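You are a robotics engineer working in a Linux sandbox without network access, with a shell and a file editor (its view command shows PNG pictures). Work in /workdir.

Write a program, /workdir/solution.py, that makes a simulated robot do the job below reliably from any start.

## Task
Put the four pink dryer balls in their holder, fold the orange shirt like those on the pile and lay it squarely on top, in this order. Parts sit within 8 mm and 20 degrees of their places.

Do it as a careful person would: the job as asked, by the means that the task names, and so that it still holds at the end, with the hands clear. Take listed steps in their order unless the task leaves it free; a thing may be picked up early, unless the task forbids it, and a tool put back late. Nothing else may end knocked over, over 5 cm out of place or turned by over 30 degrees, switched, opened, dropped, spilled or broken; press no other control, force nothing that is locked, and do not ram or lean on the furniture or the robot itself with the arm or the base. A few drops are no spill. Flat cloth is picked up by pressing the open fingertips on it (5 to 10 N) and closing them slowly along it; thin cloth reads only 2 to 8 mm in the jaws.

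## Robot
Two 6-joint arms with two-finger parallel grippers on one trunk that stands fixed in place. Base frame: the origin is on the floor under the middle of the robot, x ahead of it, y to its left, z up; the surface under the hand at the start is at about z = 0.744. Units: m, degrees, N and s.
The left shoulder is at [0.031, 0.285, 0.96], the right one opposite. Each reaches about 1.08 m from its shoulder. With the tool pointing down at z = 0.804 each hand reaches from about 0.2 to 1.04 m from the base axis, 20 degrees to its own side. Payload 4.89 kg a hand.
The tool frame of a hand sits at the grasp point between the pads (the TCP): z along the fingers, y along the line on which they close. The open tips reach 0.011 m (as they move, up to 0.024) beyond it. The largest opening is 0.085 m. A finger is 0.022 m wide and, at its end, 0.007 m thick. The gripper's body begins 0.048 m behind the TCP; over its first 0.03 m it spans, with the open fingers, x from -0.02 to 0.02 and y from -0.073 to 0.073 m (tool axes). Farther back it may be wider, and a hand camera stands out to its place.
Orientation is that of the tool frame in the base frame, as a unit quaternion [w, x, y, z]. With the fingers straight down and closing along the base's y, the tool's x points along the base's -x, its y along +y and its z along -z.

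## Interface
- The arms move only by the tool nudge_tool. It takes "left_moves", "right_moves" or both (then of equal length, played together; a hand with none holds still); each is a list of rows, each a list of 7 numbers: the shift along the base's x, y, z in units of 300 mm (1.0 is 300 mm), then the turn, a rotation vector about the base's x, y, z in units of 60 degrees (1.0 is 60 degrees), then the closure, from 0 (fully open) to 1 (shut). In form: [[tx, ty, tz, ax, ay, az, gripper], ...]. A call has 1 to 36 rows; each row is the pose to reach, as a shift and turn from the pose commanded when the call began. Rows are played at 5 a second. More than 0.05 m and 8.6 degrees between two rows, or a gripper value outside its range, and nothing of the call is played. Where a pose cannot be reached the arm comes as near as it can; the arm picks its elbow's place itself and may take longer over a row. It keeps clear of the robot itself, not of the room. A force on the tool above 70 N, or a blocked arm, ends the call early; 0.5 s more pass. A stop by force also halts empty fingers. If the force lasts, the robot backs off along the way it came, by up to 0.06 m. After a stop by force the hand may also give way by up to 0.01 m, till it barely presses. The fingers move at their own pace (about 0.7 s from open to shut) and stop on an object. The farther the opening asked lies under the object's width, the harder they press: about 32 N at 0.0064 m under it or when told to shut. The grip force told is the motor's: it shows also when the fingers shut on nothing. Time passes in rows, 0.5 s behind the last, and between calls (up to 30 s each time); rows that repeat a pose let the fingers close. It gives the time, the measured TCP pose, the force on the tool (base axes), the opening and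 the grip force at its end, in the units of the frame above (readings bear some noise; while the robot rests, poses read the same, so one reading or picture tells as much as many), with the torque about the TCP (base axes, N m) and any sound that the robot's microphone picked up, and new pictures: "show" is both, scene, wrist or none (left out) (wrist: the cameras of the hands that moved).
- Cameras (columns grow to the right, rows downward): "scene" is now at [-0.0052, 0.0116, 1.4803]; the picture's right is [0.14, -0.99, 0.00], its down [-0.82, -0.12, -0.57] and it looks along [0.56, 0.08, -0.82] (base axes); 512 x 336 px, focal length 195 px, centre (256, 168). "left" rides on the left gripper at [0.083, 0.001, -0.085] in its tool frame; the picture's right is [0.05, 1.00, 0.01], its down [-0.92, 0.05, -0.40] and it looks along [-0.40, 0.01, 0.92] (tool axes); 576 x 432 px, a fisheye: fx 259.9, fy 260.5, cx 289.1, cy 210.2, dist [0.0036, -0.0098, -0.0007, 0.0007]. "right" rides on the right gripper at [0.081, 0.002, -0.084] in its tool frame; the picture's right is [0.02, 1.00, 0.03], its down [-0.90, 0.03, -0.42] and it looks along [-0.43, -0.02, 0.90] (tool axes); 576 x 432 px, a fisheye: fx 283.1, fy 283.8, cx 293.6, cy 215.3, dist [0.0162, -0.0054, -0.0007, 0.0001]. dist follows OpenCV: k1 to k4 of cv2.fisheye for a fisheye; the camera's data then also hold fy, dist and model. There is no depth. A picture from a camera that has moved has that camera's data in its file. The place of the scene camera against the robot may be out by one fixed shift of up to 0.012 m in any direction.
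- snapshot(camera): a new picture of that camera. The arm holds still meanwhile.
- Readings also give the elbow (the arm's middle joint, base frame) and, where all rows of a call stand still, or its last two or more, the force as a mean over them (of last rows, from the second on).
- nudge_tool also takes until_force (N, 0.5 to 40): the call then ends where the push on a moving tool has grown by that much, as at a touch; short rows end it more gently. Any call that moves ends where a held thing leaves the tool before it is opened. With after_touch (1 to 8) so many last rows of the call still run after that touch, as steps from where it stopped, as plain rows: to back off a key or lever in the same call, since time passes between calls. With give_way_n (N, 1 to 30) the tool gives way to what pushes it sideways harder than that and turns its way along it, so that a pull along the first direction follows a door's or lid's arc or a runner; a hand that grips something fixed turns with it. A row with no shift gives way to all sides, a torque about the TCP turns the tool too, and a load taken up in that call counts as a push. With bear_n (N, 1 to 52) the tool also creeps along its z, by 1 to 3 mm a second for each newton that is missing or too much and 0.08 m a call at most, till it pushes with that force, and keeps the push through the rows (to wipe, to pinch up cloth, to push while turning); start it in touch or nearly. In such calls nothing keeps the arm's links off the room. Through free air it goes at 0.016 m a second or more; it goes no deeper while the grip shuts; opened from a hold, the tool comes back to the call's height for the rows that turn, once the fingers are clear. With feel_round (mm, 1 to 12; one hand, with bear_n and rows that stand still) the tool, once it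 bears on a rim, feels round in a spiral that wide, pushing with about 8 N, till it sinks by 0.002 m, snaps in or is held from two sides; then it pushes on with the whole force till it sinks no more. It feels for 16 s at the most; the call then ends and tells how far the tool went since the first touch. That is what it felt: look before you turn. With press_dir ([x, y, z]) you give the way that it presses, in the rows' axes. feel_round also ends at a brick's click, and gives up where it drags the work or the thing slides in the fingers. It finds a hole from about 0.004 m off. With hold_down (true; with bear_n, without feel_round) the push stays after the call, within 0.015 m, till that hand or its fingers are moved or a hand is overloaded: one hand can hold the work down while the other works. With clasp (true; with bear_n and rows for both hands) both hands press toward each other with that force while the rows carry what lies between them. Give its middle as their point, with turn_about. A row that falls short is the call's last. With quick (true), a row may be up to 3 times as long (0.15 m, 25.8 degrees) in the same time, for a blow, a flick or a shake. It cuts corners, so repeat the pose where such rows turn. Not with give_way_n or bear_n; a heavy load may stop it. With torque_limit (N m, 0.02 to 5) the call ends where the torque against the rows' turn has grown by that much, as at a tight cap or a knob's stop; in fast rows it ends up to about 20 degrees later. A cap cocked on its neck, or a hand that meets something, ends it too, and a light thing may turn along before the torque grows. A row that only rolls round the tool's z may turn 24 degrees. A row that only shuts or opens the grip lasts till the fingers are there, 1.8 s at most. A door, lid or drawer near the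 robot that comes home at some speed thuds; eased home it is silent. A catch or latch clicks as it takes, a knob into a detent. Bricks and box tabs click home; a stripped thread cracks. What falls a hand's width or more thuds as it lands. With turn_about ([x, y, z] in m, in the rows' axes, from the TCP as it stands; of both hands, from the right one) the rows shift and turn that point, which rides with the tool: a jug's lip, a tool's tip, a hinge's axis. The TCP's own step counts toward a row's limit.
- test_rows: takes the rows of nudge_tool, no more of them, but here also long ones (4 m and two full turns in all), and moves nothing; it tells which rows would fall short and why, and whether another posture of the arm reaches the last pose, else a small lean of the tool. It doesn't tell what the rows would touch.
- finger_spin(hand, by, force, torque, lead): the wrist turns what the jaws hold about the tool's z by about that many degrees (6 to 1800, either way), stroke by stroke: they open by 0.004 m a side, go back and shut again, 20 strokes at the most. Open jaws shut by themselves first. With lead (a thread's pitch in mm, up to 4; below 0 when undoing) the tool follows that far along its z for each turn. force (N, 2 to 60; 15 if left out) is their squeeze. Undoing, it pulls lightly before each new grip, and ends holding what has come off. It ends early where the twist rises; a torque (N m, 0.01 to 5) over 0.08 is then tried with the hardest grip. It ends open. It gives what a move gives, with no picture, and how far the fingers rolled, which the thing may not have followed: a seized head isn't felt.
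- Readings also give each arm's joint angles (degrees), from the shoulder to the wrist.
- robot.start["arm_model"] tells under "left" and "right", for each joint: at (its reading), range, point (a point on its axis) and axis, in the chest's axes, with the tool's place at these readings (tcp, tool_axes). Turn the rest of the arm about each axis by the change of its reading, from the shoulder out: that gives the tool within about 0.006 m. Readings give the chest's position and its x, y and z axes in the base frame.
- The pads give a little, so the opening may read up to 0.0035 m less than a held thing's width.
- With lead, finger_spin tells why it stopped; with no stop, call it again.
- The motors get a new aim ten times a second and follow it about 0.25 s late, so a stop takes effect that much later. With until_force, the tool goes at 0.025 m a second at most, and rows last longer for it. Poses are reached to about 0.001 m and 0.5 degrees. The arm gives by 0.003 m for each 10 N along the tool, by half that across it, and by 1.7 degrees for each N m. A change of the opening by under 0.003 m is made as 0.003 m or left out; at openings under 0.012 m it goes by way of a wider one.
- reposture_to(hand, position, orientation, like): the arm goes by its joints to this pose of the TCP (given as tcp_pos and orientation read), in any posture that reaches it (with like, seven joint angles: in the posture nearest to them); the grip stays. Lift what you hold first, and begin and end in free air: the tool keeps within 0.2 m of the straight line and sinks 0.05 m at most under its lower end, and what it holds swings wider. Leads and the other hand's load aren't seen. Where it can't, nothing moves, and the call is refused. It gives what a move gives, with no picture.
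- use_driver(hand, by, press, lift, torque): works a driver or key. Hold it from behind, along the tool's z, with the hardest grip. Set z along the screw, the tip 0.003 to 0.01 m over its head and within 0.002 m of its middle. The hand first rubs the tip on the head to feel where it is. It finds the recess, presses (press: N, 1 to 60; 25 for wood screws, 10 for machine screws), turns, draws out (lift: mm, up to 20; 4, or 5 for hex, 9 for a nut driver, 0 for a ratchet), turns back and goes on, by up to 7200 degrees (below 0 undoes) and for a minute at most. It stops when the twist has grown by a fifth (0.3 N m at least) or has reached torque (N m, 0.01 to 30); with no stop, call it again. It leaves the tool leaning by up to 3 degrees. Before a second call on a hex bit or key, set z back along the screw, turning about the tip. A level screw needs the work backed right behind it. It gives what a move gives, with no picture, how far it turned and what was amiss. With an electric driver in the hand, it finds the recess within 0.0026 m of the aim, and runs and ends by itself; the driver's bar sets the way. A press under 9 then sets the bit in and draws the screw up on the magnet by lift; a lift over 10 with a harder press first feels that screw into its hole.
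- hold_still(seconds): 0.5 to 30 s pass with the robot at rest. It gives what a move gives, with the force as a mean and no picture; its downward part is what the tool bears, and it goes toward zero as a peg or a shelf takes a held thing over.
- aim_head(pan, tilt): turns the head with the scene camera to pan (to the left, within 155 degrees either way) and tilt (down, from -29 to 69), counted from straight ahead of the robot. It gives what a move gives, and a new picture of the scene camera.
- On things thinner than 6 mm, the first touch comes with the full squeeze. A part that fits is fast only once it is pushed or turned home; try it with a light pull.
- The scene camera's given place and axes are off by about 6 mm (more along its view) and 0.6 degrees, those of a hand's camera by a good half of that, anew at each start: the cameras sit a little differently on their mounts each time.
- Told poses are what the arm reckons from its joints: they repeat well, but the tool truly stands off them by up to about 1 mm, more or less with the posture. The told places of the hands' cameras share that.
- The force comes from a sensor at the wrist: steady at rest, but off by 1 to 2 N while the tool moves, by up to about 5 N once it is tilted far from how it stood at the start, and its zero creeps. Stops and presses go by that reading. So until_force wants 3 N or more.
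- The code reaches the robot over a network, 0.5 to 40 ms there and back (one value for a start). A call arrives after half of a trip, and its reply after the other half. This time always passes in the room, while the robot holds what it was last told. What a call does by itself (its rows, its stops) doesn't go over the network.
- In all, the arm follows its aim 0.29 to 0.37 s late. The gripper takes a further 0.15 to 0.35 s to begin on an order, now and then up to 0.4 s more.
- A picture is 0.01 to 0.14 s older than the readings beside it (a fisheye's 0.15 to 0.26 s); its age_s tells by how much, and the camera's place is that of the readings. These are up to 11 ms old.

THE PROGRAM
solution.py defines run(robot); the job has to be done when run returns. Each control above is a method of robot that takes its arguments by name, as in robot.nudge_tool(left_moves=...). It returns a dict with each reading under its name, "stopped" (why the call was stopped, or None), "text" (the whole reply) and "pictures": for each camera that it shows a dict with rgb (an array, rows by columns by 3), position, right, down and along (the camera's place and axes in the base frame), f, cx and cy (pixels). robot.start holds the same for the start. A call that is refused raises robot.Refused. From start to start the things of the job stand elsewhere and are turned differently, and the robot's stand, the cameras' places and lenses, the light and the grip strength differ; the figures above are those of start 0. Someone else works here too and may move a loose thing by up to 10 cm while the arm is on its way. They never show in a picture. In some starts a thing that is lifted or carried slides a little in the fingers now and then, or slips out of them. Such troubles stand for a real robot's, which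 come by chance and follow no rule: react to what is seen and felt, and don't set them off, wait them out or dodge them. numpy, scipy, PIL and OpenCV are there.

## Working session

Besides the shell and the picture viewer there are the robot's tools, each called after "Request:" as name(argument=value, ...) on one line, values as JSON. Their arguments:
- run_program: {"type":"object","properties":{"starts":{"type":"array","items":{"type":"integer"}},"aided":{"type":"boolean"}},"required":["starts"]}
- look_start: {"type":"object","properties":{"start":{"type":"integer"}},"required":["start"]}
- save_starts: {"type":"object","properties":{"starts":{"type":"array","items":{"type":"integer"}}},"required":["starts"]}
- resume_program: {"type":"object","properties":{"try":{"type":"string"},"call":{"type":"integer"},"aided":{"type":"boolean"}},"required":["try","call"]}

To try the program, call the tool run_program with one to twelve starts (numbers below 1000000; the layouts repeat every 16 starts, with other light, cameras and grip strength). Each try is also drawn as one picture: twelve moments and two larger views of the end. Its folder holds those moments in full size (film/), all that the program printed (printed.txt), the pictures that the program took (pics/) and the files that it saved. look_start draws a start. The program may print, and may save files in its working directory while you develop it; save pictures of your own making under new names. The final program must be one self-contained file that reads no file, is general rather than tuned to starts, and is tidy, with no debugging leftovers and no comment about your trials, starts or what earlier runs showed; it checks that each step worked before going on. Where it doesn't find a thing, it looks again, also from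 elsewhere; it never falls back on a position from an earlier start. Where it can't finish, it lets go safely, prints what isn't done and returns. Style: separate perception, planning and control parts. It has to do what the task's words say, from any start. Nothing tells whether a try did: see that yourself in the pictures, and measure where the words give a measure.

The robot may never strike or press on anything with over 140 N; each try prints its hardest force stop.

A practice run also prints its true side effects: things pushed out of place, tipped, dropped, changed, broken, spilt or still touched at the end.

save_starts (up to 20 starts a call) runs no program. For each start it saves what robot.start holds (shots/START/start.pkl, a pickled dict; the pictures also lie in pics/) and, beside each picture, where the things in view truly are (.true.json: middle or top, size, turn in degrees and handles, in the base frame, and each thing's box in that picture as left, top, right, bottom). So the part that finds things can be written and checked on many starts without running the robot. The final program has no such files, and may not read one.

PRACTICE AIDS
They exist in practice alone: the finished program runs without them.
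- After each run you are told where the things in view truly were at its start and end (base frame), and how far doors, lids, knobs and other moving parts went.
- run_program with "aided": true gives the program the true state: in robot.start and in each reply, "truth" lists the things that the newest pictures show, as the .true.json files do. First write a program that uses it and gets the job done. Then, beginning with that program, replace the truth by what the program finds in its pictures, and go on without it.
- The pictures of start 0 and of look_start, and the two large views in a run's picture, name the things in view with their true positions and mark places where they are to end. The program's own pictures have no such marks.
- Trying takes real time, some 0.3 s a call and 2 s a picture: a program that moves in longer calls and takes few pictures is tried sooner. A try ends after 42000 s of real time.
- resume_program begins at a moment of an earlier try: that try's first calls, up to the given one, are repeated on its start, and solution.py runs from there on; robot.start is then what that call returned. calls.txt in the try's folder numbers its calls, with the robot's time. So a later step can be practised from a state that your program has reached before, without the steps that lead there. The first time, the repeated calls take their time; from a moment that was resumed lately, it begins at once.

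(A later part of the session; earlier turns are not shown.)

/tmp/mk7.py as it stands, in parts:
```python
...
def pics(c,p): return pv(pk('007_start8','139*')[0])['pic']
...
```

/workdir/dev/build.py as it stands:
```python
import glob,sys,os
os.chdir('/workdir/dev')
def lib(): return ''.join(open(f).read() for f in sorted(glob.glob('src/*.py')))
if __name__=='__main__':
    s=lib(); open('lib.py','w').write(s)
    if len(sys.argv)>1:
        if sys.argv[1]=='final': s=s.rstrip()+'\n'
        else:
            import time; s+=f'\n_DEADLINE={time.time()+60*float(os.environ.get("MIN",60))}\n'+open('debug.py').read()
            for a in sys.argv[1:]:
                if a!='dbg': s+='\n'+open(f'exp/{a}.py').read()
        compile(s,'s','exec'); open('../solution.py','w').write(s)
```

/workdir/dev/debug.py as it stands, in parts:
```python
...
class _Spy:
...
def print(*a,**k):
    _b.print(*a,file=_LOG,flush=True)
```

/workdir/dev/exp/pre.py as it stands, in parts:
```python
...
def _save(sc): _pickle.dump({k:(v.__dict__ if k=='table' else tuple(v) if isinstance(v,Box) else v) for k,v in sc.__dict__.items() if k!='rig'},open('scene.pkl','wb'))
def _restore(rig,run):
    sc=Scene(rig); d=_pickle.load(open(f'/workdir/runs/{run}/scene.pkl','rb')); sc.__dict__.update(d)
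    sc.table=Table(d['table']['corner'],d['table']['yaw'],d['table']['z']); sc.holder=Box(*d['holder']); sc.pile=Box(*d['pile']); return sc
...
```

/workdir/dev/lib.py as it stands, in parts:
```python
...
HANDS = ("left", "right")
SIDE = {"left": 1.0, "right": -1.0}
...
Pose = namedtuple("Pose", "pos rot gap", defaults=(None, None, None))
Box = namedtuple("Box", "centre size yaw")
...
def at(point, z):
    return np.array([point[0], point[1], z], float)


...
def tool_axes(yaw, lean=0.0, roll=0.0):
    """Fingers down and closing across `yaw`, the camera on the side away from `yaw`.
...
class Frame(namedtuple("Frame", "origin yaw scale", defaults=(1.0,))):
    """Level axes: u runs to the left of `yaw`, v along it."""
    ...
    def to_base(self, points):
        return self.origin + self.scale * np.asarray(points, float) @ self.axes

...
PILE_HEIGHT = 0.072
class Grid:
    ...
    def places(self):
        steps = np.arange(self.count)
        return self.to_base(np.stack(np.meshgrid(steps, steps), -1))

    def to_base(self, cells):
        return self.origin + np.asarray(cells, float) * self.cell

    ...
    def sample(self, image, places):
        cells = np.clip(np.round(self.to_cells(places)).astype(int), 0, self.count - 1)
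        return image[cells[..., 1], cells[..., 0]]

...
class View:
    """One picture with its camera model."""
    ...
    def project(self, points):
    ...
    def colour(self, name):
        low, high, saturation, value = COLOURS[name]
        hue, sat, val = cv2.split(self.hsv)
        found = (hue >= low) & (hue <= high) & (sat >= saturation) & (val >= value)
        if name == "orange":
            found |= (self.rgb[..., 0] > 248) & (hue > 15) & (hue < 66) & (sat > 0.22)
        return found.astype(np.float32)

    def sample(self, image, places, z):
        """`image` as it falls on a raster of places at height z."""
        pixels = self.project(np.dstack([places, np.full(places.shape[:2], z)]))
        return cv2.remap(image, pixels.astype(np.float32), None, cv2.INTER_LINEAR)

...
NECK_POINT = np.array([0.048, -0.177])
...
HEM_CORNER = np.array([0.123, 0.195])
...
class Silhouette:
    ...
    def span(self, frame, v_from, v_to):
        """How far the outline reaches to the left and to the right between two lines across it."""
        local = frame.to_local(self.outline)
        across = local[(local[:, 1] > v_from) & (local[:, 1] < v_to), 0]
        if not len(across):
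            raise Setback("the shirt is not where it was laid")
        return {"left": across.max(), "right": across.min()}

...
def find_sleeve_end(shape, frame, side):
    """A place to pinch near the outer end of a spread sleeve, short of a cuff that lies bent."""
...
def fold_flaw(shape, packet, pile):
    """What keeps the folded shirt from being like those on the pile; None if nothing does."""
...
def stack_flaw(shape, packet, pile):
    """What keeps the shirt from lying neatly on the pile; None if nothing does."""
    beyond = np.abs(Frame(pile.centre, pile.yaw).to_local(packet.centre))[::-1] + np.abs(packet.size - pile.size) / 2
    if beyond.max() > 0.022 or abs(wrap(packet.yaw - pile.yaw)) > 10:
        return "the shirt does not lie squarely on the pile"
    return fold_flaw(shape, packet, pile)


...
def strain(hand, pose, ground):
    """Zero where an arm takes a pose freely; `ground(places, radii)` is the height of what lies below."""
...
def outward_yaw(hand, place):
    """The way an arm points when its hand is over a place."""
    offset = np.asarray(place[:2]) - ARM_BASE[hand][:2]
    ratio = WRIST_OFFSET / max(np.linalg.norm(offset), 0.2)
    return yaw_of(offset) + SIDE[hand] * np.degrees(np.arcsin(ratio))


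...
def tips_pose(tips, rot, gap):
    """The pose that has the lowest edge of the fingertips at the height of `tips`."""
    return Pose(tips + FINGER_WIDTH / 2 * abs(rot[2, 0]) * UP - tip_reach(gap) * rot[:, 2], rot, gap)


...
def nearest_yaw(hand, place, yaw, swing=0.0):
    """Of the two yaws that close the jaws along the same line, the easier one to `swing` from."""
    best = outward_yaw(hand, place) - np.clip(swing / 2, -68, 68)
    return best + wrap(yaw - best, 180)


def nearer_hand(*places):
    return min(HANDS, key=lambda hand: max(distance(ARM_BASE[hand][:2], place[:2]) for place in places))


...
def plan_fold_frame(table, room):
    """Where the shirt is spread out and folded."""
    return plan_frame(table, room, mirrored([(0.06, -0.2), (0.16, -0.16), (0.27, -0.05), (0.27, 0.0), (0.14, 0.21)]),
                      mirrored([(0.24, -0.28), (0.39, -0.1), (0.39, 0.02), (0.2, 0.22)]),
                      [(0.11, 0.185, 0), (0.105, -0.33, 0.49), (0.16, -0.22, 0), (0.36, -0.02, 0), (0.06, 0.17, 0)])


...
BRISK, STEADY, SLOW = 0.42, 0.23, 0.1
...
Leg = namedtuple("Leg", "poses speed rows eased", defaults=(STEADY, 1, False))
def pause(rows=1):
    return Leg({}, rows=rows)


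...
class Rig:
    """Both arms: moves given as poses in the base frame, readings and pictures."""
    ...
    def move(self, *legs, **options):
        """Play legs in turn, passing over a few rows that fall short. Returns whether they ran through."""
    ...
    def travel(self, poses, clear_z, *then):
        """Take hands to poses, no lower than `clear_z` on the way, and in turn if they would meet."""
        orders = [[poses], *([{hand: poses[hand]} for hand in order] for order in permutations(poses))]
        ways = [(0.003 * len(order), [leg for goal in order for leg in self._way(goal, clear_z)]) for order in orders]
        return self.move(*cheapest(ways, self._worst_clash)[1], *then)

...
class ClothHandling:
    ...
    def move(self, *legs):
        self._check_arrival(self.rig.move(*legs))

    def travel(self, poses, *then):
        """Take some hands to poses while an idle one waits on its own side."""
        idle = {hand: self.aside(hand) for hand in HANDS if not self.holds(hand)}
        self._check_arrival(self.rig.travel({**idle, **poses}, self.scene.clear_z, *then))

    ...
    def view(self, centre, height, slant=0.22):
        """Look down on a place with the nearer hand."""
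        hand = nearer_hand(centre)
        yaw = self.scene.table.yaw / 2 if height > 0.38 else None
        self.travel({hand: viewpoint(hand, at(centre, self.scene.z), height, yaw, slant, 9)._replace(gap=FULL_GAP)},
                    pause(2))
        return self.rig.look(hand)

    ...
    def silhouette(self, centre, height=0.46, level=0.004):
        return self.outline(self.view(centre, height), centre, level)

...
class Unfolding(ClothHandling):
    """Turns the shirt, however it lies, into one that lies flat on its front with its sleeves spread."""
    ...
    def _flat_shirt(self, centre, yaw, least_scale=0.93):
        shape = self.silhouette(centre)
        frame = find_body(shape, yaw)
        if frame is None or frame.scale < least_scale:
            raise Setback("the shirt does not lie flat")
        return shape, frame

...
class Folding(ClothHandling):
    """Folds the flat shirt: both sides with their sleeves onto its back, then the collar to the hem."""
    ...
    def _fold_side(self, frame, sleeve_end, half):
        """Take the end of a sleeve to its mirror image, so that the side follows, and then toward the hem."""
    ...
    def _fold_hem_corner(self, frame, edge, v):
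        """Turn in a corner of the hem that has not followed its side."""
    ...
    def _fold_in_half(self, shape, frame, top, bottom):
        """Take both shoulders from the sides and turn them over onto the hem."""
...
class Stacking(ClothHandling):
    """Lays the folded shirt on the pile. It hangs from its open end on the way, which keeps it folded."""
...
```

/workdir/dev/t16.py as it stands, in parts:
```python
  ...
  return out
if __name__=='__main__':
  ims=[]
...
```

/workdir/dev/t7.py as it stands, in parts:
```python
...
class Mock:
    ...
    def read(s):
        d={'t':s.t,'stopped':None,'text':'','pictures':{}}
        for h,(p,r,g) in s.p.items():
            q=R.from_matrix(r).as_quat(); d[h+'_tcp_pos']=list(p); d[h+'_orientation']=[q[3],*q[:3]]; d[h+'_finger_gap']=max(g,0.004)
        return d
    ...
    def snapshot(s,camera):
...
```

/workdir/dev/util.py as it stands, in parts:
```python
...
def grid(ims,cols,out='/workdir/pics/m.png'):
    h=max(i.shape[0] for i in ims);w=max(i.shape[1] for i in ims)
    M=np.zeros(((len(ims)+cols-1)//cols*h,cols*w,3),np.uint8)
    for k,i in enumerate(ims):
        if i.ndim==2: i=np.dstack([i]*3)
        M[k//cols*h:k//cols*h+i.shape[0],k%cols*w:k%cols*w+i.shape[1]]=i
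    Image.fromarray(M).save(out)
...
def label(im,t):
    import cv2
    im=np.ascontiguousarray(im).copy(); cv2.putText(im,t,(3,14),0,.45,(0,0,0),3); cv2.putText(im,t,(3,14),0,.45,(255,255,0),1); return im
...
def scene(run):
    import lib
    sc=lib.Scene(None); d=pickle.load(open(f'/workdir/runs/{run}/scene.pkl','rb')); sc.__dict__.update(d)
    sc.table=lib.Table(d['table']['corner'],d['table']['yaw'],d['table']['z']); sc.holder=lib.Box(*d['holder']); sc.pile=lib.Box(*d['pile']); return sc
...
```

View /workdir/pics/m.png

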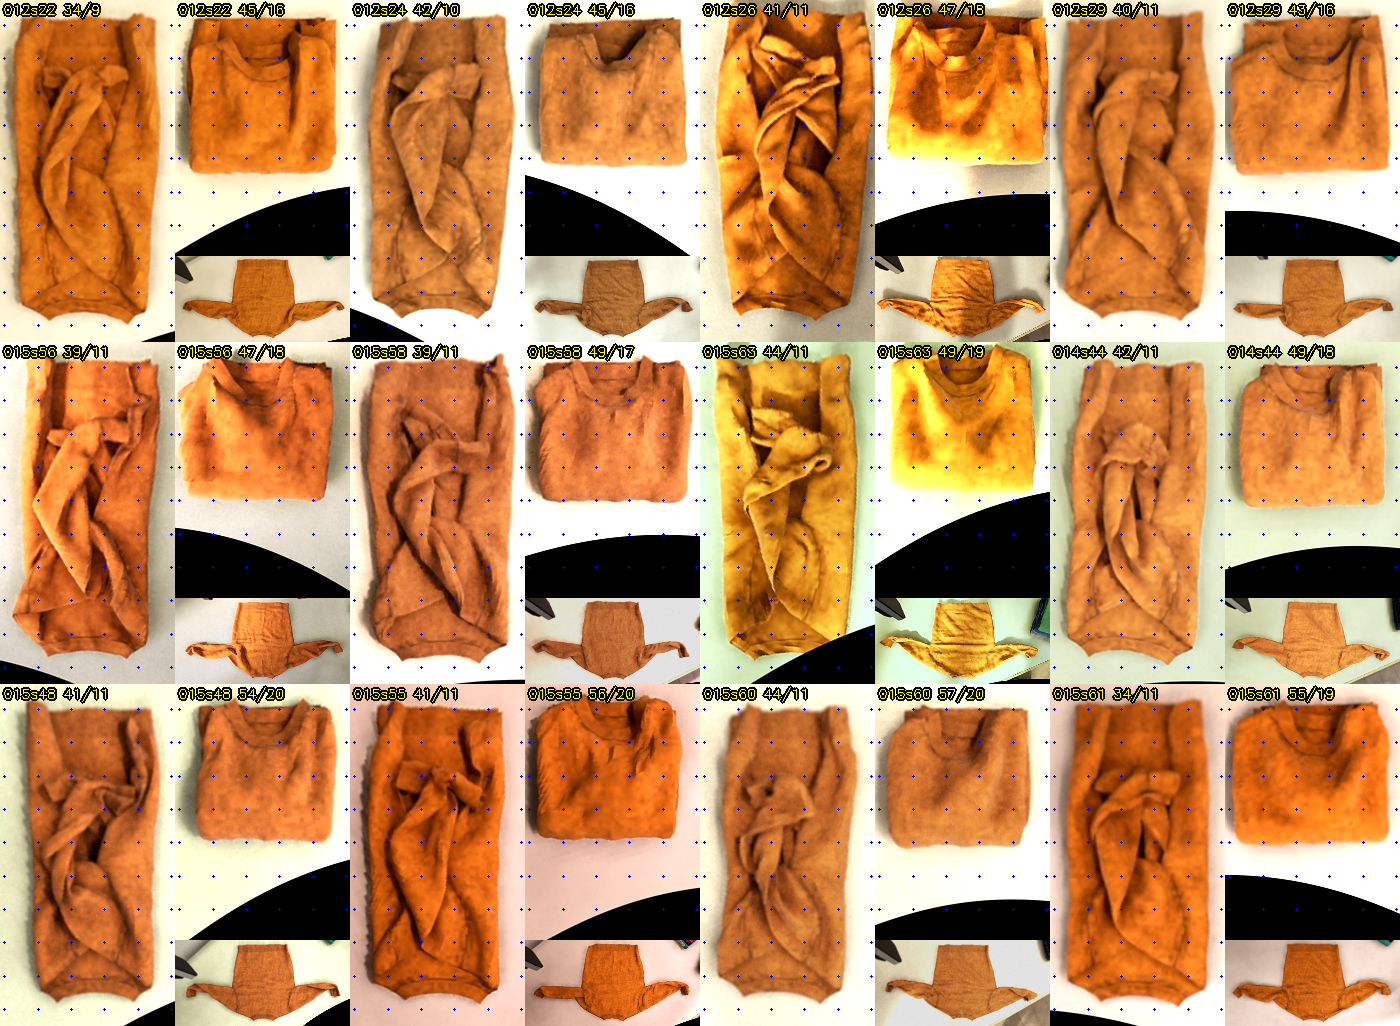

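```bash
cd /workdir/dev; cat src/30_control.py; sed -n '/^def posture/,/^def plan_ball\|^def ball/p' src/20_plan.py | grep -E '^def |"""' ; for s in 61 48 65; do grep -E '^\[' ../runs/015_start$s/log.txt | grep -E "view<" | cut -c1-50 | tr '\n' ';'; echo; done
```

```text
# ======================================================================================
# Control
# ======================================================================================

ROW_TIME = 0.2
ROW_SHIFT, ROW_TURN = 0.049, 8.4
BRISK, STEADY, SLOW = 0.42, 0.23, 0.1

# A leg takes hands to poses: at a top speed, in at least so many rows, eased or evenly.
Leg = namedtuple("Leg", "poses speed rows eased", defaults=(STEADY, 1, False))


def pause(rows=1):
    return Leg({}, rows=rows)


def rows_apart(a, b):
    """How many of the longest plain rows lie between two poses."""
    return max(distance(a.pos, b.pos) / ROW_SHIFT, np.linalg.norm(turn_between(a.rot, b.rot)) / ROW_TURN)


class Rig:
    """Both arms: moves given as poses in the base frame, readings and pictures."""

    def __init__(self, robot):
        self.robot = robot
        self.reading = robot.start
        self.aim = {hand: self.measured(hand) for hand in HANDS}
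        self.track = [dict(self.aim)]

    @property
    def time(self):
        return self.reading["t"]

    def measured(self, hand):
        w, x, y, z = self.reading[hand + "_orientation"]
        return Pose(np.array(self.reading[hand + "_tcp_pos"], float),
                    Rotation.from_quat([x, y, z, w]).as_matrix(), min(self.gap(hand), FULL_GAP))

    def gap(self, hand):
        return float(self.reading[hand + "_finger_gap"])

    def tips(self, hand):
        return self.aim[hand].pos + tip_reach(self.aim[hand].gap) * self.aim[hand].rot[:, 2]

    def look(self, camera):
        return View(self.robot.snapshot(camera=camera)["pictures"][camera])

    def face(self, point):
        """Turn the head to a point and return what it sees."""
        offset = point - [0.0, 0.0, 1.49]
        tilt = np.clip(-yaw_of((np.hypot(offset[0], offset[1]), offset[2])), -28, 68)
        self.reading = self.robot.aim_head(pan=yaw_of(offset), tilt=float(tilt))
        return View(self.reading["pictures"]["scene"])

    def move(self, *legs, **options):
        """Play legs in turn, passing over a few rows that fall short. Returns whether they ran through."""
        rows, skips = self._rows(legs), 0
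        self.track = [dict(self.aim)] + rows
        while rows:
            missed = self._play(rows[:36], options)
            if self.reading["stopped"] or (missed and skips == 4):
                return False
            if missed:
                rest, skips = missed + rows[36:], skips + 1
                rows = self._rows([Leg(row, BRISK) for row in rest[min(skips, len(rest) - 1):]])
            else:
                rows = rows[36:]
        return True

    def _rows(self, legs):
        hands = [hand for hand in HANDS if any(hand in leg.poses for leg in legs)] or ["left"]
        rows = [{hand: self.aim[hand] for hand in hands}]
        for leg in legs:
            paths = {hand: self._path(hand, rows[-1][hand], leg.poses.get(hand, Pose())) for hand in hands}
            length = max(length for _, length in paths.values()) * (np.pi / 2 if leg.eased else 1)
            count = max(leg.rows, int(np.ceil(length / (leg.speed * ROW_TIME))))
            shares = np.arange(1, count + 1) / count
            if leg.eased:
                shares = (1 - np.cos(np.pi * shares)) / 2
            rows += [{hand: paths[hand][0](share) for hand in hands} for share in shares]
        return rows[1:]

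    @staticmethod
    def _path(hand, start, goal):
        """A straight path as a function of its share, and its length with turns counted in."""
        goal = Pose(*(old if new is None else new for old, new in zip(start, goal)))
        axis = np.cross(start.rot[:, 2], goal.rot[:, 2])
        swing = yaw_of((start.rot[:, 2] @ goal.rot[:, 2], np.linalg.norm(axis)))
        twist = yaw_of((turn(axis, swing) @ start.rot).T @ goal.rot[:, 0])

        def pose(share):
            return Pose(start.pos + share * (goal.pos - start.pos),
                        turn(axis, swing * share) @ start.rot @ turn(UP, twist * share),
                        start.gap + share * (goal.gap - start.gap))

        if abs(twist) > 20:
            rolls = [posture(hand, *pose(share)[:2]).roll for share in np.linspace(0, 1, 9)]
            if np.abs(np.diff(rolls)).max() > 200:
                twist -= 360 * np.sign(twist)
        return pose, max(distance(start.pos, goal.pos), np.hypot(swing, twist) * ROW_SHIFT / ROW_TURN)

    def _play(self, rows, options):
        """One call. Returns the rows that a shortfall left unplayed."""
        options = dict(options)
        for hand in rows[0]:
            start, track = self.aim[hand], [row[hand] for row in rows]
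            options[hand + "_moves"] = [
                [*((pose.pos - start.pos) / 0.3).tolist(),
                 *(turn_between(start.rot, pose.rot) / 60).tolist(),
                 float(np.clip(1 - pose.gap / FULL_GAP, 0, 1))] for pose in track]
            if any(rows_apart(a, b) > 1 for a, b in zip([start] + track, track)):
                options["quick"] = True
        self.reading = self.robot.nudge_tool(**options)
        short = re.search(r"out of reach[^\n]*?rows? (\d+)", self.reading["text"])
        for hand, goal in rows[-1].items():
            here = self.measured(hand)
            gap = rows[min(int(short[1]), len(rows)) - 1][hand].gap if short else goal.gap
            lost = self.reading["stopped"] or short or rows_apart(here, goal) > 0.4
            self.aim[hand] = Pose(here.pos, here.rot, gap) if lost else goal
        arrived = all(rows_apart(self.aim[hand], goal) < 0.4 and self.aim[hand].gap == goal.gap
                      for hand, goal in rows[-1].items())
        return rows[int(short[1]) - 1:] if short and not arrived else []

    def back_off(self):
        """Retrace the last few rows of a move that was held up."""
        apart = [max(rows_apart(self.aim[hand], pose) for hand, pose in row.items()) for row in self.track]
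        behind = self.track[:max(np.argmin(apart), 1)][::-1][:3]
        self.move(*[Leg({hand: pose._replace(gap=None) for hand, pose in row.items()}, SLOW) for row in behind])

    def travel(self, poses, clear_z, *then):
        """Take hands to poses, no lower than `clear_z` on the way, and in turn if they would meet."""
        orders = [[poses], *([{hand: poses[hand]} for hand in order] for order in permutations(poses))]
        ways = [(0.003 * len(order), [leg for goal in order for leg in self._way(goal, clear_z)]) for order in orders]
        return self.move(*cheapest(ways, self._worst_clash)[1], *then)

    def _way(self, poses, clear_z):
        rise, cross = {}, {}
        for hand, pose in poses.items():
            here = self.aim[hand].pos
            if distance(here[:2], pose.pos[:2]) > 0.03:
                if here[2] < clear_z - 0.005:
                    rise[hand] = Pose(at(here, clear_z))
                if pose.pos[2] < clear_z - 0.005:
                    cross[hand] = pose._replace(pos=at(pose.pos, clear_z))
        return [Leg(rise, BRISK)] * bool(rise) + [Leg({**poses, **cross}, BRISK)] + [Leg(poses)] * bool(cross)

    def _worst_clash(self, legs):
        return max(clash(*(arm_spheres(*item) for item in {**self.aim, **row}.items())) for row in self._rows(legs))

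    def touch_down(self, hand, depth):
        """Lower a hand till it touches. Returns the fingertips' height, or None."""
        if self.move(Leg({hand: Pose(self.aim[hand].pos - depth * UP)}, 0.02), until_force=3.5):
            return None
        return self.measured(hand).pos[2] - tip_reach(self.gap(hand))


def posture(hand, pos, rot):
    """Elbow-up solution of an arm: shoulder-to-wrist distance, wrist angles and wrist places."""
def reaches(hand, pos, rot, spare=0.015):
def link_spheres(hand, pose, arm):
    """For each link of an arm, the spheres (x, y, z, radius) that cover it."""
def arm_spheres(hand, pose):
def clearance(spheres, others):
def strain(hand, pose, ground):
    """Zero where an arm takes a pose freely; `ground(places, radii)` is the height of what lies below."""
def clash(*arms):
    """Zero where arms, given as spheres, keep clear of each other."""
def joint_strain(poses, ground):
    """Zero where the hands take their poses freely at the same time."""
def easiest(hand, poses, ground):
    """The first of some poses that the arm takes freely, or else the least strained one."""
def cheapest(options, surcharge):
    """The best of some (cost, option), with a `surcharge(option)` worked out only where it matters."""
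def in_step(paths):
    """Turns a path for each hand into steps that the hands take together."""
def outward_yaw(hand, place):
    """The way an arm points when its hand is over a place."""
def viewpoint(hand, target, height, yaw=None, slant=0.12, spare=0):
    """A pose that puts the hand's camera as nearly over `target` as the arm allows.
    """
def holder_cells(holder):
def best_orientation(hand, pos, cost_of_yaw, most_lean):
    """The cheapest orientation with level jaws that reaches `pos` and the air above it."""
def plan_ball_grasp(hand, ball, room):
[1] overview<survey<run rows=5q dt=1.8 t=1.8 real=;[74] view<look_at_pile<fold_and_stack rows=8q dt=2;[76] view<_find_shirt<run rows=9q dt=3.4 t=96.2 re;[99] view<silhouette<_lay_by_cuffs rows=10q dt=2.8;[105] view<silhouette<_flat_shirt rows=11q dt=2.9 ;[110] view<silhouette<_flat_shirt rows=9q dt=2.6 t;[112] view<run<fold_and_stack rows=7q dt=2.3 t=191;[120] view<silhouette<run rows=12q dt=3.1 t=231.9 ;[128] view<silhouette<run rows=12q dt=3.1 t=257.1 ;[136] view<packet<run rows=17q dt=4.1 t=283.7 real;[138] view<look_at_pile<run rows=11q dt=3.2 t=286.;[150] view<packet<run rows=14q dt=3.5 t=330.4 real;
[1] overview<survey<run rows=5q dt=1.7 t=1.7 real=;[74] view<look_at_pile<fold_and_stack rows=6q dt=2;[76] view<_find_shirt<run rows=7q dt=2.9 t=91.0 re;[99] view<silhouette<_lay_by_cuffs rows=10q dt=2.6;[105] view<silhouette<_flat_shirt rows=11q dt=2.8 ;[110] view<silhouette<_flat_shirt rows=9q dt=2.5 t;[112] view<run<fold_and_stack rows=7q dt=2.2 t=188;[120] view<silhouette<run rows=6q dt=1.8 t=221.9 r;[125] view<silhouette<run rows=12q dt=3.0 t=238.2 ;[133] view<packet<run rows=15q dt=3.7 t=263.8 real;[135] view<look_at_pile<run rows=10q dt=2.9 t=266.;[147] view<packet<run rows=15q dt=3.6 t=308.8 real;
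[1] overview<survey<run rows=7q dt=2.0 t=2.0 real=;[74] view<look_at_pile<fold_and_stack rows=8q dt=2;[76] view<_find_shirt<run rows=11q dt=3.7 t=91.2 r;[99] view<silhouette<_lay_by_cuffs rows=11q dt=2.9;[105] view<silhouette<_flat_shirt rows=14q dt=3.4 ;[110] view<silhouette<_flat_shirt rows=11q dt=2.9 ;[112] view<run<fold_and_stack rows=7q dt=2.2 t=192;[120] view<silhouette<run rows=8q dt=2.2 t=230.6 r;[125] view<silhouette<run rows=6q dt=1.9 t=240.3 r;[133] view<packet<run rows=17q dt=4.0 t=270.7 real;[135] view<look_at_pile<run rows=13q dt=3.5 t=274.;[146] view<packet<_hand_over rows=14q dt=3.4 t=312;[158] view<packet<run rows=10q dt=2.6 t=353.9 real;
```

```bash
cd /workdir/dev; cat > exp/lab.py <<'E'
def _stereo(cl, frame, v, level, tag, h=0.26):
    hand=nearer_hand(frame.to_base([0,v])); pics=[]
    cl.view(frame.to_base([0,v]), level+h, 0.05); base=cl.rig.aim[hand]
    for d in ((0,0),(.06,0),(0,.06),(-.06,0),(0,-.06)):
        if any(d): cl.rig.move(Leg({hand:Pose(base.pos+at(d,0))},BRISK),pause(2))
        pics.append(cl.rig.robot.snapshot(camera=hand)['pictures'][hand])
    t=cl.rig.robot.shirt; z=cl.scene.z+level
    if t: print('STEREO',tag,cl.rig.robot.n,f"top {1000*(t['top_z']-z):.0f} mean {1000*(t['centre'][2]-z):.0f}")
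    _pickle.dump({'pics':pics,'frame':(frame.to_base([0,v]),frame.yaw),'z':z,'truth':t,'tag':tag},open(f'st{cl.rig.robot.n:03d}_{tag}.pkl','wb'))
def _pat(cl, places, level, lean=68, gap=0.06, low=0.012, yaw=None):
    hand=nearer_hand(*places); z=cl.scene.z+level
    rot=tool_axes(outward_yaw(hand,places[0]) if yaw is None else nearest_yaw(hand,places[0],yaw),lean)
    P=lambda p,h:{hand:tips_pose(at(p,z+h),rot,gap)}
    print('PAT strain',[strain(hand,P(p,low)[hand],cl.scene.ground) for p in places])
    cl.travel(P(places[0],.07),*[l for p in places for l in (Leg(P(p,.06)),Leg(P(p,low),.08),pause(1),Leg(P(p,.06),.08))])
def _resume(robot,run):
    robot=_Spy(robot); rig=Rig(robot); sc=_restore(rig,run); _save(sc); return rig,sc
def run(robot):
    import traceback
    try: _lab(robot)
    except Exception: print(traceback.format_exc())
E
cat > exp/e9.py <<'E'
def _lab(robot):
    rig,sc=_resume(robot,'015_start61'); U=Unfolding(rig,sc); self=Folding(rig,sc)
    goal=plan_fold_frame(sc.table,sc.room); shape,frame=U._flat_shirt(goal.to_base([0,-.03]),goal.yaw)
    half = sc.pile.size.mean() / 2 - self.BULGE
    ends = [find_sleeve_end(shape, frame, SIDE[hand]) for hand in HANDS]
    top, bottom = frame.scale * NECK_POINT[1], frame.scale * HEM_CORNER[1]
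    frame = Frame(frame.origin, frame.yaw)
    _stereo(self,frame,0,0,'flat',.32)
    for k,end in enumerate(ends):
        self._fold_side(frame, end, half); _stereo(self,frame,0,0,f'side{k}',.3)
    shape = self.silhouette(frame.origin, 0.36, 0.01)
    for hand in [hand for hand, u in shape.span(frame, 0.15, 0.25).items() if abs(u) > half + 0.014]:
        self._fold_hem_corner(frame, shape.span(frame, bottom - 0.045, bottom - 0.025)[hand], bottom - 0.035)
    _stereo(self,frame,0,0,'tuck',.3)
    shape = self.silhouette(frame.origin, 0.36, 0.01)
    self._fold_in_half(shape, frame, top, bottom); v=bottom-.083
    _stereo(self,frame,v,0,'half')
    _pat(self,[frame.to_base([a,v+b]) for b in (.05,0,-.05) for a in (.04,-.04)],0,0,.035,.012,frame.yaw); _stereo(self,frame,v,0,'poke')
E
MIN=90 python3 build.py lab e9
```

```text
(no output)
```

Request:
resume_program(try="015_start61", call=113, aided=true)

```text
start 61: the program ran to its end; ended at 191 s after 0 calls; force stops 0; side effects: none; picture: runs/016_start61/film.png
truly, at the start (base frame, m): ball holder middle [0.892, -0.342, 0.751], turned 47.0 degrees; dryer ball middle [0.728, -0.075, 0.763], turned -41.0 degrees; dryer ball middle [0.537, -0.139, 0.763], turned 103.0 degrees; dryer ball middle [0.688, -0.281, 0.763], turned 92.0 degrees; dryer ball middle [0.586, -0.248, 0.763], turned 154.0 degrees; orange toddler shirt middle [0.663, 0.139, 0.761], its own corners (two of the hem, then the upper outer ends) [[0.579, 0.111, 0.74], [0.573, 0.185, 0.741], [0.666, 0.226, 0.74], [0.725, 0.114, 0.739]], the middle of its top edge [0.713, 0.211, 0.754], 20% lying open; folded toddler shirt middle [0.515, -0.499, 0.798]; folded toddler shirt middle [0.512, -0.494, 0.773]; folded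 toddler shirt middle [0.511, -0.502, 0.75]
truly, at the end (base frame, m): ball holder middle [0.892, -0.342, 0.751], turned 47.0 degrees; dryer ball middle [0.889, -0.296, 0.768], turned -60.0 degrees; dryer ball middle [0.851, -0.342, 0.767], turned 83.0 degrees; dryer ball middle [0.932, -0.337, 0.767], turned 91.0 degrees; dryer ball middle [0.891, -0.379, 0.767], turned 149.0 degrees; orange toddler shirt middle [0.677, 0.032, 0.742], its own corners (two of the hem, then the upper outer ends) [[0.699, 0.404, 0.743], [0.589, -0.283, 0.743], [0.541, -0.108, 0.74], [0.601, 0.205, 0.739]], the middle of its top edge [0.519, 0.056, 0.74], 89% lying open; folded toddler shirt middle [0.515, -0.499, 0.798]; folded toddler shirt middle [0.512, -0.494, 0.773]; folded toddler shirt middle [0.511, -0.502, 0.75]
```

```bash
cat /workdir/runs/016_start61/log.txt; cd /workdir/dev; sed -n 1,130p src/40_job.py
```

```text
Traceback (most recent call last):
  File "solution.py", line 2155, in run
    try: _lab(robot)
         ~~~~^^^^^^^
  File "solution.py", line 2159, in _lab
    rig,sc=_resume(robot,'015_start61'); U=Unfolding(rig,sc); self=Folding(rig,sc)
           ~~~~~~~^^^^^^^^^^^^^^^^^^^^^
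  File "solution.py", line 2152, in _resume
    robot=_Spy(robot); rig=Rig(robot); sc=_restore(rig,run); _save(sc); return rig,sc
                                          ^^^^^^^^
NameError: name '_restore' is not defined. Did you mean: '_resume'?

# ======================================================================================
# The job
# ======================================================================================

PATIENCE = 1500  # seconds after which no new attempt at the shirt is begun


class Scene:
    """What is known of the table and the things on it, and the looks that keep it fresh."""

    LOOKOUTS = ((0.55, 0.33), (0.68, 0.22), (0.4, 0.55), (0.38, 0.25))

    def __init__(self, rig):
        self.rig = rig
        self.z = NOMINAL_TABLE_Z
        self.table = self.holder = self.pile = self.heap = None
        self.balls = []
        self.bearing = 0.0

    @property
    def clear_z(self):
        return self.z + 0.15

    def overview(self, lookout):
        x, y = self.LOOKOUTS[lookout % len(self.LOOKOUTS)]
        swing = turn(UP, np.clip(self.bearing, -25, 25))
        poses = {hand: Pose(swing @ [x, y * SIDE[hand], self.z + 0.38], swing @ tool_axes(0), FULL_GAP)
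                 for hand in HANDS}
        self.rig.travel(poses, self.clear_z, pause(2))
        return [self.rig.look(camera) for camera in ("scene",) + HANDS]

    def survey(self):
        """Find everything, measuring the table's height by touch."""
        views = []
        for lookout in range(len(self.LOOKOUTS)):
            views += self.overview(lookout)
            if self._identify(views):
                break
            views.append(self.rig.face(at(0.7 * heading(self.bearing), self.z)))
        else:
            raise Stuck("the table, the holder, the pile or the shirt was not found")
        self._feel_height()
        self._identify(views)

    def _identify(self, views):
        grid = Grid((0.65, 0.0), 1.0, 0.004)

        def nearest_sighting(finder, place_of):
            seen = [(view, finder(view, grid, self.z)) for view in views]
            seen = [(distance(view.pos[:2], place_of(found)) / (view.pos[2] - self.z), found)
                    for view, found in seen if found is not None]
            return min(seen, key=lambda sighting: sighting[0])[1] if seen else None

        holder = nearest_sighting(find_holder, lambda box: box.centre)
        pile = nearest_sighting(find_pile, lambda box: box.centre)
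        heap = nearest_sighting(find_heap, lambda place: place)
        places = [box.centre for box in (holder, pile) if box] + ([] if heap is None else [heap])
        if places:
            self.bearing = yaw_of(np.mean(places, axis=0))
        if len(places) < 3:
            return False
        table = find_table(views, self.z, np.array(places))
        if table is None:
            return False
        self.holder, self.pile, self.heap, self.table = holder, pile, heap, table
        self.list_balls(views)
        return True

    def list_balls(self, views):
        """Merge the balls of several views, trusting the steepest sighting of each."""
        grid = Grid((0.65, 0.0), 1.0, 0.004)
        seen = [(distance(view.pos[:2], ball) / (view.pos[2] - self.z), ball)
                for view in views for ball in find_balls(view, grid, self.z)]
        self.balls = []
        for slant, ball in sorted(seen, key=lambda sighting: sighting[0]):
            if (slant < 1.6 and self.table.margin(ball) > -0.02
                    and all(distance(ball, known) > 0.042 for known in self.balls)):
                self.balls.append(ball)

    def room(self, places, but=None):
        """Free distance round places, up to the holder, the pile and the balls."""
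        free = np.minimum(box_distance(self.holder, places), box_distance(self.pile, places) - 0.01)
        for ball in self.balls:
            if but is None or distance(ball, but) > 0.03:
                free = np.minimum(free, np.linalg.norm(places[..., :2] - ball, axis=-1) - BALL_RADIUS)
        return free

    def ground(self, places, radii):
        """The height of the highest known thing within a radius of each place."""
        return self.z + np.maximum(PILE_HEIGHT * (box_distance(self.pile, places) < radii + 0.01),
                                   2.4 * BALL_RADIUS * (box_distance(self.holder, places) < radii))

    def free_spot(self, hands, near):
        """An empty place on the table that the hands reach with their fingers down."""
        places = Grid(near, 0.6, 0.03).places().reshape(-1, 2)
        free = np.minimum(self.room(places), self.table.margin(places))
        free = np.minimum(free, np.linalg.norm(places - self.heap, axis=1) - 0.13)
        merit = np.minimum(free, 0.12) - 0.1 * np.linalg.norm(places - near, axis=1)
        for place in places[np.argsort(-merit)]:
            if all(reaches(hand, at(place, self.z + rise), tool_axes(outward_yaw(hand, place)), 0.03)
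                   for hand in hands for rise in (0.0, 0.16)):
                return place
        raise Stuck("no free place on the table is within reach")

    def _feel_height(self):
        spot = self.free_spot(["right"], (self.heap + self.pile.centre) / 2)
        above = Pose(at(spot, self.z + 0.045), tool_axes(outward_yaw("right", spot)), 0.0)
        self.rig.travel({"right": above}, self.clear_z, pause())
        height = self.rig.touch_down("right", 0.055)
        if height is None:
            raise Stuck("the table's top was not felt")
        self.z = self.table.z = height
        self.rig.move(Leg({"right": Pose(at(spot, self.clear_z))}))


class BallStowing:
    """Takes the loose balls to the holder's cells, one by one."""

    GRASP_HEIGHT = 0.036
    SEATED = 0.014

    def __init__(self, rig, scene):
        self.rig, self.scene = rig, scene

    def run(self):
        scene = self.scene
        for attempt in range(16):
            loose = [ball for ball in scene.balls if not self._seated(ball)]
            if loose and self._stow(min(loose, key=lambda ball: distance(ball, scene.holder.centre))):
                continue
```

```bash
cd /workdir/dev; MIN=90 python3 build.py pre lab e9
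```

```text
(no output)
```

Request:
resume_program(try="015_start61", call=113, aided=true)

```text
start 61: the program ran to its end; ended at 356 s after 100 calls; force stops 0; side effects: none; picture: runs/017_start61/film.png
truly, at the start (base frame, m): ball holder middle [0.892, -0.342, 0.751], turned 47.0 degrees; dryer ball middle [0.728, -0.075, 0.763], turned -41.0 degrees; dryer ball middle [0.537, -0.139, 0.763], turned 103.0 degrees; dryer ball middle [0.688, -0.281, 0.763], turned 92.0 degrees; dryer ball middle [0.586, -0.248, 0.763], turned 154.0 degrees; orange toddler shirt middle [0.663, 0.139, 0.761], its own corners (two of the hem, then the upper outer ends) [[0.579, 0.111, 0.74], [0.573, 0.185, 0.741], [0.666, 0.226, 0.74], [0.725, 0.114, 0.739]], the middle of its top edge [0.713, 0.211, 0.754], 20% lying open; folded toddler shirt middle [0.515, -0.499, 0.798]; folded toddler shirt middle [0.512, -0.494, 0.773]; folded toddler shirt middle [0.511, -0.502, 0.75]
truly, at the end (base frame, m): ball holder middle [0.892, -0.342, 0.751], turned 47.0 degrees; dryer ball middle [0.889, -0.296, 0.768], turned -60.0 degrees; dryer ball middle [0.851, -0.342, 0.767], turned 83.0 degrees; dryer ball middle [0.932, -0.337, 0.767], turned 91.0 degrees; dryer ball middle [0.891, -0.379, 0.767], turned 149.0 degrees; orange toddler shirt middle [0.772, 0.022, 0.753], its own corners (two of the hem, then the upper outer ends) [[0.794, 0.043, 0.745], [0.757, -0.02, 0.751], [0.809, -0.022, 0.745], [0.822, 0.073, 0.751]], the middle of its top edge [0.865, 0.0, 0.745], 22% lying open; folded toddler shirt middle [0.515, -0.499, 0.798]; folded toddler shirt middle [0.512, -0.494, 0.773]; folded toddler shirt middle [0.511, -0.502, 0.75]
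```

```bash
grep -E "STEREO|PAT|Error|STOP" /workdir/runs/017_start61/log.txt; cd /workdir/dev; sed -n '/^class View/,/^class Table/p' src/10_percept.py | head -120
```

```text
STEREO flat 13 top 24 mean 5
STEREO side0 27 top 35 mean 7
STEREO side1 41 top 40 mean 11
STEREO tuck 60 top 40 mean 11
STEREO half 83 top 49 mean 19
PAT strain [0.0, 0.0, 0.0, 0.0, 0.0, 0.0]
STEREO poke 100 top 43 mean 16
class View:
    """One picture with its camera model."""

    def __init__(self, picture):
        self.rgb = np.ascontiguousarray(picture["rgb"], np.uint8)
        self.pos = np.array(picture["position"], float)
        self.axes = np.array([picture["right"], picture["down"], picture["along"]], float)
        self.focal = np.array([picture["f"], picture.get("fy", picture["f"])], float)
        self.middle = np.array([picture["cx"], picture["cy"]], float)
        self.fisheye = picture.get("model") == "fisheye"
        self.dist = np.array(picture["dist"], float) if self.fisheye else None
        self.hsv = cv2.cvtColor(self._balanced(), cv2.COLOR_RGB2HSV)
        self.light = np.log(self.rgb.sum(2, dtype=np.float32) + 20)

    def _balanced(self):
        """The picture with its colour cast removed; pale, bright surfaces count as white."""
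        image = cv2.GaussianBlur(self.rgb, (0, 0), 0.7).astype(np.float32) / 255
        pixels = image[::4, ::4].reshape(-1, 3)
        top = pixels.max(1)
        pale = pixels[(top > 0.5 * np.percentile(top, 95)) & (pixels.min(1) > 0.58 * top)]
        if len(pale) > 200:
            cast = np.median(pale / pale.mean(1, keepdims=True), axis=0)
            image = image / cast.astype(np.float32)
        return image

    def _bend(self, angle):
        k, square = self.dist, angle * angle
        return angle * (1 + square * (k[0] + square * (k[1] + square * (k[2] + square * k[3]))))

    def project(self, points):
        local = (np.asarray(points, float) - self.pos) @ self.axes.T
        if self.fisheye:
            radius = np.hypot(local[..., 0], local[..., 1]) + 1e-12
            scale = self._bend(np.minimum(np.arctan2(radius, local[..., 2]), 1.6)) / radius
        else:
            scale = 1 / np.maximum(local[..., 2], 1e-3)
        return local[..., :2] * scale[..., None] * self.focal + self.middle

    def rays(self, pixels):
        plane = (np.asarray(pixels, float) - self.middle) / self.focal
        radius = np.linalg.norm(plane, axis=-1) + 1e-12
        angle = radius if self.fisheye else np.arctan(radius)
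        if self.fisheye:
            for _ in range(6):
                angle = angle + radius - self._bend(angle)
        across = plane * (np.sin(angle) / radius)[..., None]
        return np.concatenate([across, np.cos(angle)[..., None]], -1) @ self.axes

    def colour(self, name):
        low, high, saturation, value = COLOURS[name]
        hue, sat, val = cv2.split(self.hsv)
        found = (hue >= low) & (hue <= high) & (sat >= saturation) & (val >= value)
        if name == "orange":
            found |= (self.rgb[..., 0] > 248) & (hue > 15) & (hue < 66) & (sat > 0.22)
        return found.astype(np.float32)

    def sample(self, image, places, z):
        """`image` as it falls on a raster of places at height z."""
        pixels = self.project(np.dstack([places, np.full(places.shape[:2], z)]))
        return cv2.remap(image, pixels.astype(np.float32), None, cv2.INTER_LINEAR)

    def from_above(self, image, grid, z):
        return self.sample(image, grid.places(), z)


def outlines(mask):
    """Outer outlines of a mask's blobs, the largest first."""
    found, _ = cv2.findContours(mask.astype(np.uint8), cv2.RETR_EXTERNAL, cv2.CHAIN_APPROX_NONE)
    return sorted(found, key=cv2.contourArea, reverse=True)


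def find_balls(view, grid, table_z):
    """Middles of the pink balls."""
    mask = view.from_above(view.colour("pink"), grid, table_z + BALL_RADIUS)
    disc = grid.disc(1.7 * BALL_RADIUS).astype(np.float32)
    filled = cv2.filter2D(mask, -1, disc / disc.sum())
    score = cv2.GaussianBlur(filled, (0, 0), 0.005 / grid.cell)
    places, balls = grid.places(), []
    while score.max() > 0.45 and len(balls) < 8:
        peak = places[np.unravel_index(score.argmax(), score.shape)]
        away = np.linalg.norm(places - peak, axis=-1)
        weight = mask * (away < 1.15 * BALL_RADIUS)
        balls.append((places * weight[..., None]).sum((0, 1)) / weight.sum())
        score[away < 1.6 * BALL_RADIUS] = 0
    return balls


def find_block(view, grid, silhouette, levels, sides):
    """Footprint of an upright, square block: what its silhouette covers on all `levels`."""
    silhouette = cv2.medianBlur(silhouette, 3)
    footprint = np.ones((grid.count, grid.count), np.uint8)
    for z in levels:
        mask = (view.from_above(silhouette, grid, z) > 0.5).astype(np.uint8)
        mask = cv2.morphologyEx(mask, cv2.MORPH_CLOSE, grid.disc(0.012))
        hulls = np.zeros_like(mask)
        for outline in outlines(mask)[:6]:
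            cv2.fillConvexPoly(hulls, cv2.convexHull(outline), 1)
        footprint &= hulls
    for outline in outlines(footprint):
        centre, size, yaw = cv2.minAreaRect(outline)
        full = cv2.contourArea(outline) > 0.8 * size[0] * size[1]
        size = (np.array(size) + 0.5) * grid.cell
        if full and sides[0] < size.min() and size.max() < min(sides[1], 1.25 * size.min()):
            return Box(grid.to_base(centre), size, yaw)
    return None


def find_holder(view, grid, table_z):
    """The teal holder; the deep shade round balls in its cells belongs to it."""
    teal = view.colour("teal")
    _, labels = cv2.connectedComponents(((view.hsv[..., 2] < 0.16) & (teal == 0)).astype(np.uint8))
    fingers = np.isin(labels, np.append(labels[-1], 0))
    shade = cv2.dilate(cv2.medianBlur(teal, 3), np.ones((25, 25))) * ~fingers
    return find_block(view, grid, np.maximum(teal, shade), (table_z + 0.002, table_z + HOLDER_HEIGHT),
                      (0.095, 0.16))


def find_pile(view, grid, table_z):
    """The top shirt of the pile."""
    levels = (table_z + PILE_HEIGHT - 0.016, table_z + PILE_HEIGHT - 0.004)
```

```bash
cd /workdir/dev; cat > hm.py <<'E'
"hm.py cols run[:tag,tag] ... : stereo height maps"
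import cv2,sys; from util import *; from lib import *
def heights(d,long):
    F=Frame(*d['frame']); cell=.0012; L=.21 if long else .115
    U,V=np.meshgrid(np.arange(.115,-.115,-cell),np.arange(L,-L,-cell)); P=F.to_base(np.dstack([U,V]))
    vs=[View(p) for p in d['pics']]; hs=np.arange(-.002,.066,.0015); C=[];M=[]
    fe=[cv2.GaussianBlur(v.light,(0,0),.9)-cv2.GaussianBlur(v.light,(0,0),4) for v in vs]
    fe=[f/np.sqrt(cv2.GaussianBlur(f*f,(0,0),4)+1e-4) for f in fe]; og=[v.colour('orange') for v in vs]
    for h in hs:
        S=np.array([v.sample(f,P,d['z']+h) for v,f in zip(vs,fe)]); m=np.min([v.sample(o,P,d['z']+h) for v,o in zip(vs,og)],0)
        C.append(cv2.GaussianBlur(np.minimum(S.var(0),.6)+.3*(1-m),(0,0),3.5)); M.append(m)
    k=np.argmin(C,0); H=cv2.medianBlur(hs[k].astype(np.float32),5); m=np.take_along_axis(np.array(M),k[None],0)[0]>.5
    im=cv2.remap(vs[0].rgb,vs[0].project(np.dstack([P,d['z']+cv2.GaussianBlur(np.where(m,H,.012),(0,0),6)])).astype(np.float32),None,cv2.INTER_CUBIC)
    im=np.clip(im*(215/np.percentile(im[m][:,0],70)),0,255).astype(np.uint8)
    return H,m,im
if __name__=='__main__':
  ims=[]
  for a in sys.argv[2:]:
    r,*tags=a.split(':')
    for f in sorted(glob.glob(f"/workdir/runs/{r.replace('s','_start') if 's' in r else r+'_*'}/st*.pkl")):
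        d=pv(f)
        if tags and d['tag'] not in tags[0].split(','): continue
        H,m,im=heights(d,d['tag'][:4] in('flat','side','tuck','stri'))
        col=cv2.applyColorMap(np.clip(np.floor(H/.005)*.005/.055*255,0,255).astype(np.uint8),cv2.COLORMAP_TURBO)[...,::-1]*m[...,None]
        h=H[cv2.erode(m.astype(np.uint8),np.ones((7,7)))>0]*1000; t=d['truth']
        s=f"{np.percentile(h,10):.0f}/{np.median(h):.0f}/{np.percentile(h,90):.0f} sd{h.std():.1f}"
        ims.append(np.vstack([label(im,f.split('/')[3].replace('_start','s')+' '+d['tag']+(f" {1000*(t['top_z']-d['z']):.0f}" if t else '')),label(col,s)]))
  grid(ims,int(sys.argv[1]))
E
python3 hm.py 6 017
```

```text
(no output)
```

View /workdir/pics/m.png

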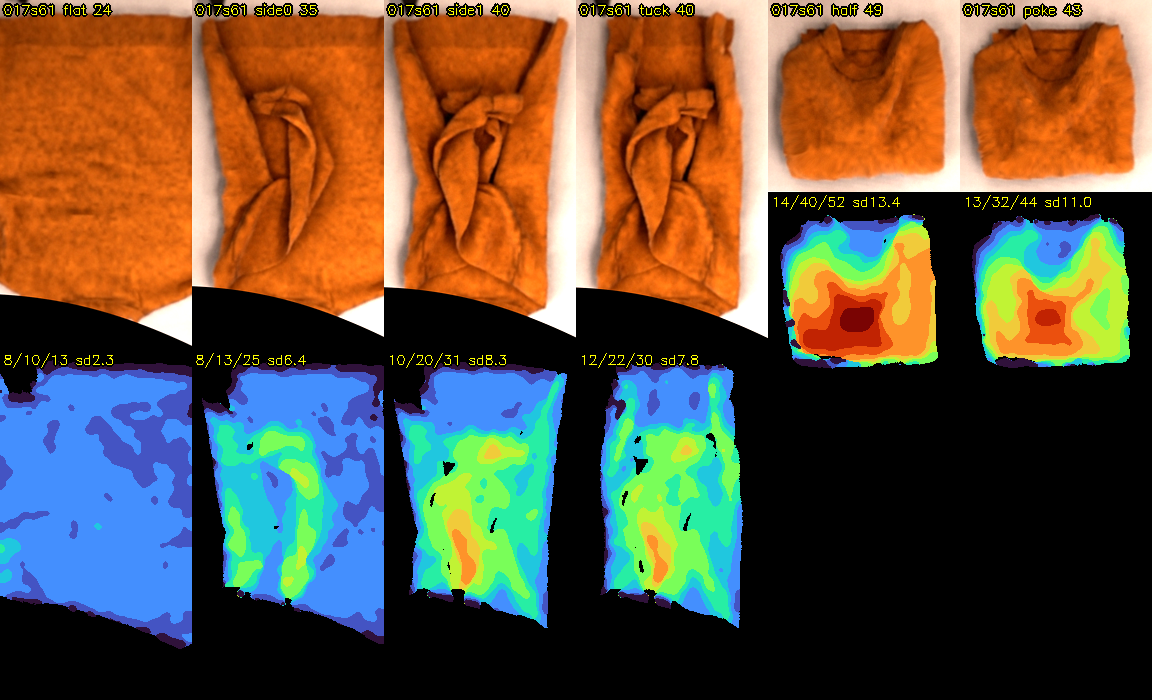

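```bash
cd /workdir/dev; python3 - <<'E'
s=open('exp/lab.py').read()
a=s.index("    cl.travel(P(places[0],.07)"); b=s.index("def _resume")
s=s[:a]+"""    cl.travel(P(places[0],.06),*[l for p in places for l in (Leg(P(p,.05)),Leg(P(p,low),.12),pause(1),Leg(P(p,.05),.12))])
"""+s[b:]
s=s.replace("for d in ((0,0),(.06,0),(0,.06),(-.06,0),(0,-.06)):","for d in ((0,0),(0,.06),(-.06,0),(0,-.06)):")
open('exp/lab.py','w').write(s)
E
cat > exp/e10.py <<'E'
def _lab(robot):
    rig,sc=_resume(robot,'015_start61'); U=Unfolding(rig,sc); self=Folding(rig,sc); S=Stacking(rig,sc)
    goal=plan_fold_frame(sc.table,sc.room); shape,frame=U._flat_shirt(goal.to_base([0,-.03]),goal.yaw)
    half = sc.pile.size.mean() / 2 - self.BULGE
    ends = [find_sleeve_end(shape, frame, SIDE[hand]) for hand in HANDS]
    top, bottom = frame.scale * NECK_POINT[1], frame.scale * HEM_CORNER[1]
    frame = Frame(frame.origin, frame.yaw)
    for k,end in enumerate(ends):
        self._fold_side(frame, end, half)
    shape = self.silhouette(frame.origin, 0.36, 0.01)
    for hand in [hand for hand, u in shape.span(frame, 0.15, 0.25).items() if abs(u) > half + 0.014]:
        self._fold_hem_corner(frame, shape.span(frame, bottom - 0.045, bottom - 0.025)[hand], bottom - 0.035)
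    _stereo(self,frame,0,0,'tuck',.3)
    _pat(self,[frame.to_base([a,b]) for b in (-.09,-.04,.01,.06,.11,.16) for a in (.03,-.03)],0,68,.05,.005,frame.yaw)
    _stereo(self,frame,0,0,'strip',.3)
    shape = self.silhouette(frame.origin, 0.36, 0.01)
    self._fold_in_half(shape, frame, top, bottom); v=bottom-.083
    _stereo(self,frame,v,0,'half')
    _pat(self,[frame.to_base([a,v+b]) for b in (.06,.02,-.02,-.05) for a in (.03,-.03)],0,68,.05,.007,frame.yaw); _stereo(self,frame,v,0,'pad')
    shape,packet=self.packet(Box(frame.to_base([0, bottom - half]), None, frame.yaw)); fold_flaw(shape,packet,sc.pile)
    stack_flaw(*S.run(shape,packet),sc.pile); F=Frame(sc.pile.centre,sc.pile.yaw); _save(sc)
    _stereo(self,F,0,.071,'pile')
    _pat(self,[F.to_base([a,b]) for b in (.02,-.02,-.06) for a in (.038,-.038)],.071,0,.03,.008,F.yaw); _stereo(self,F,0,.071,'poke')
    stack_flaw(*S.packet(sc.pile,PILE_HEIGHT),sc.pile)
E
MIN=90 python3 build.py pre lab e10
```

```text
(no output)
```

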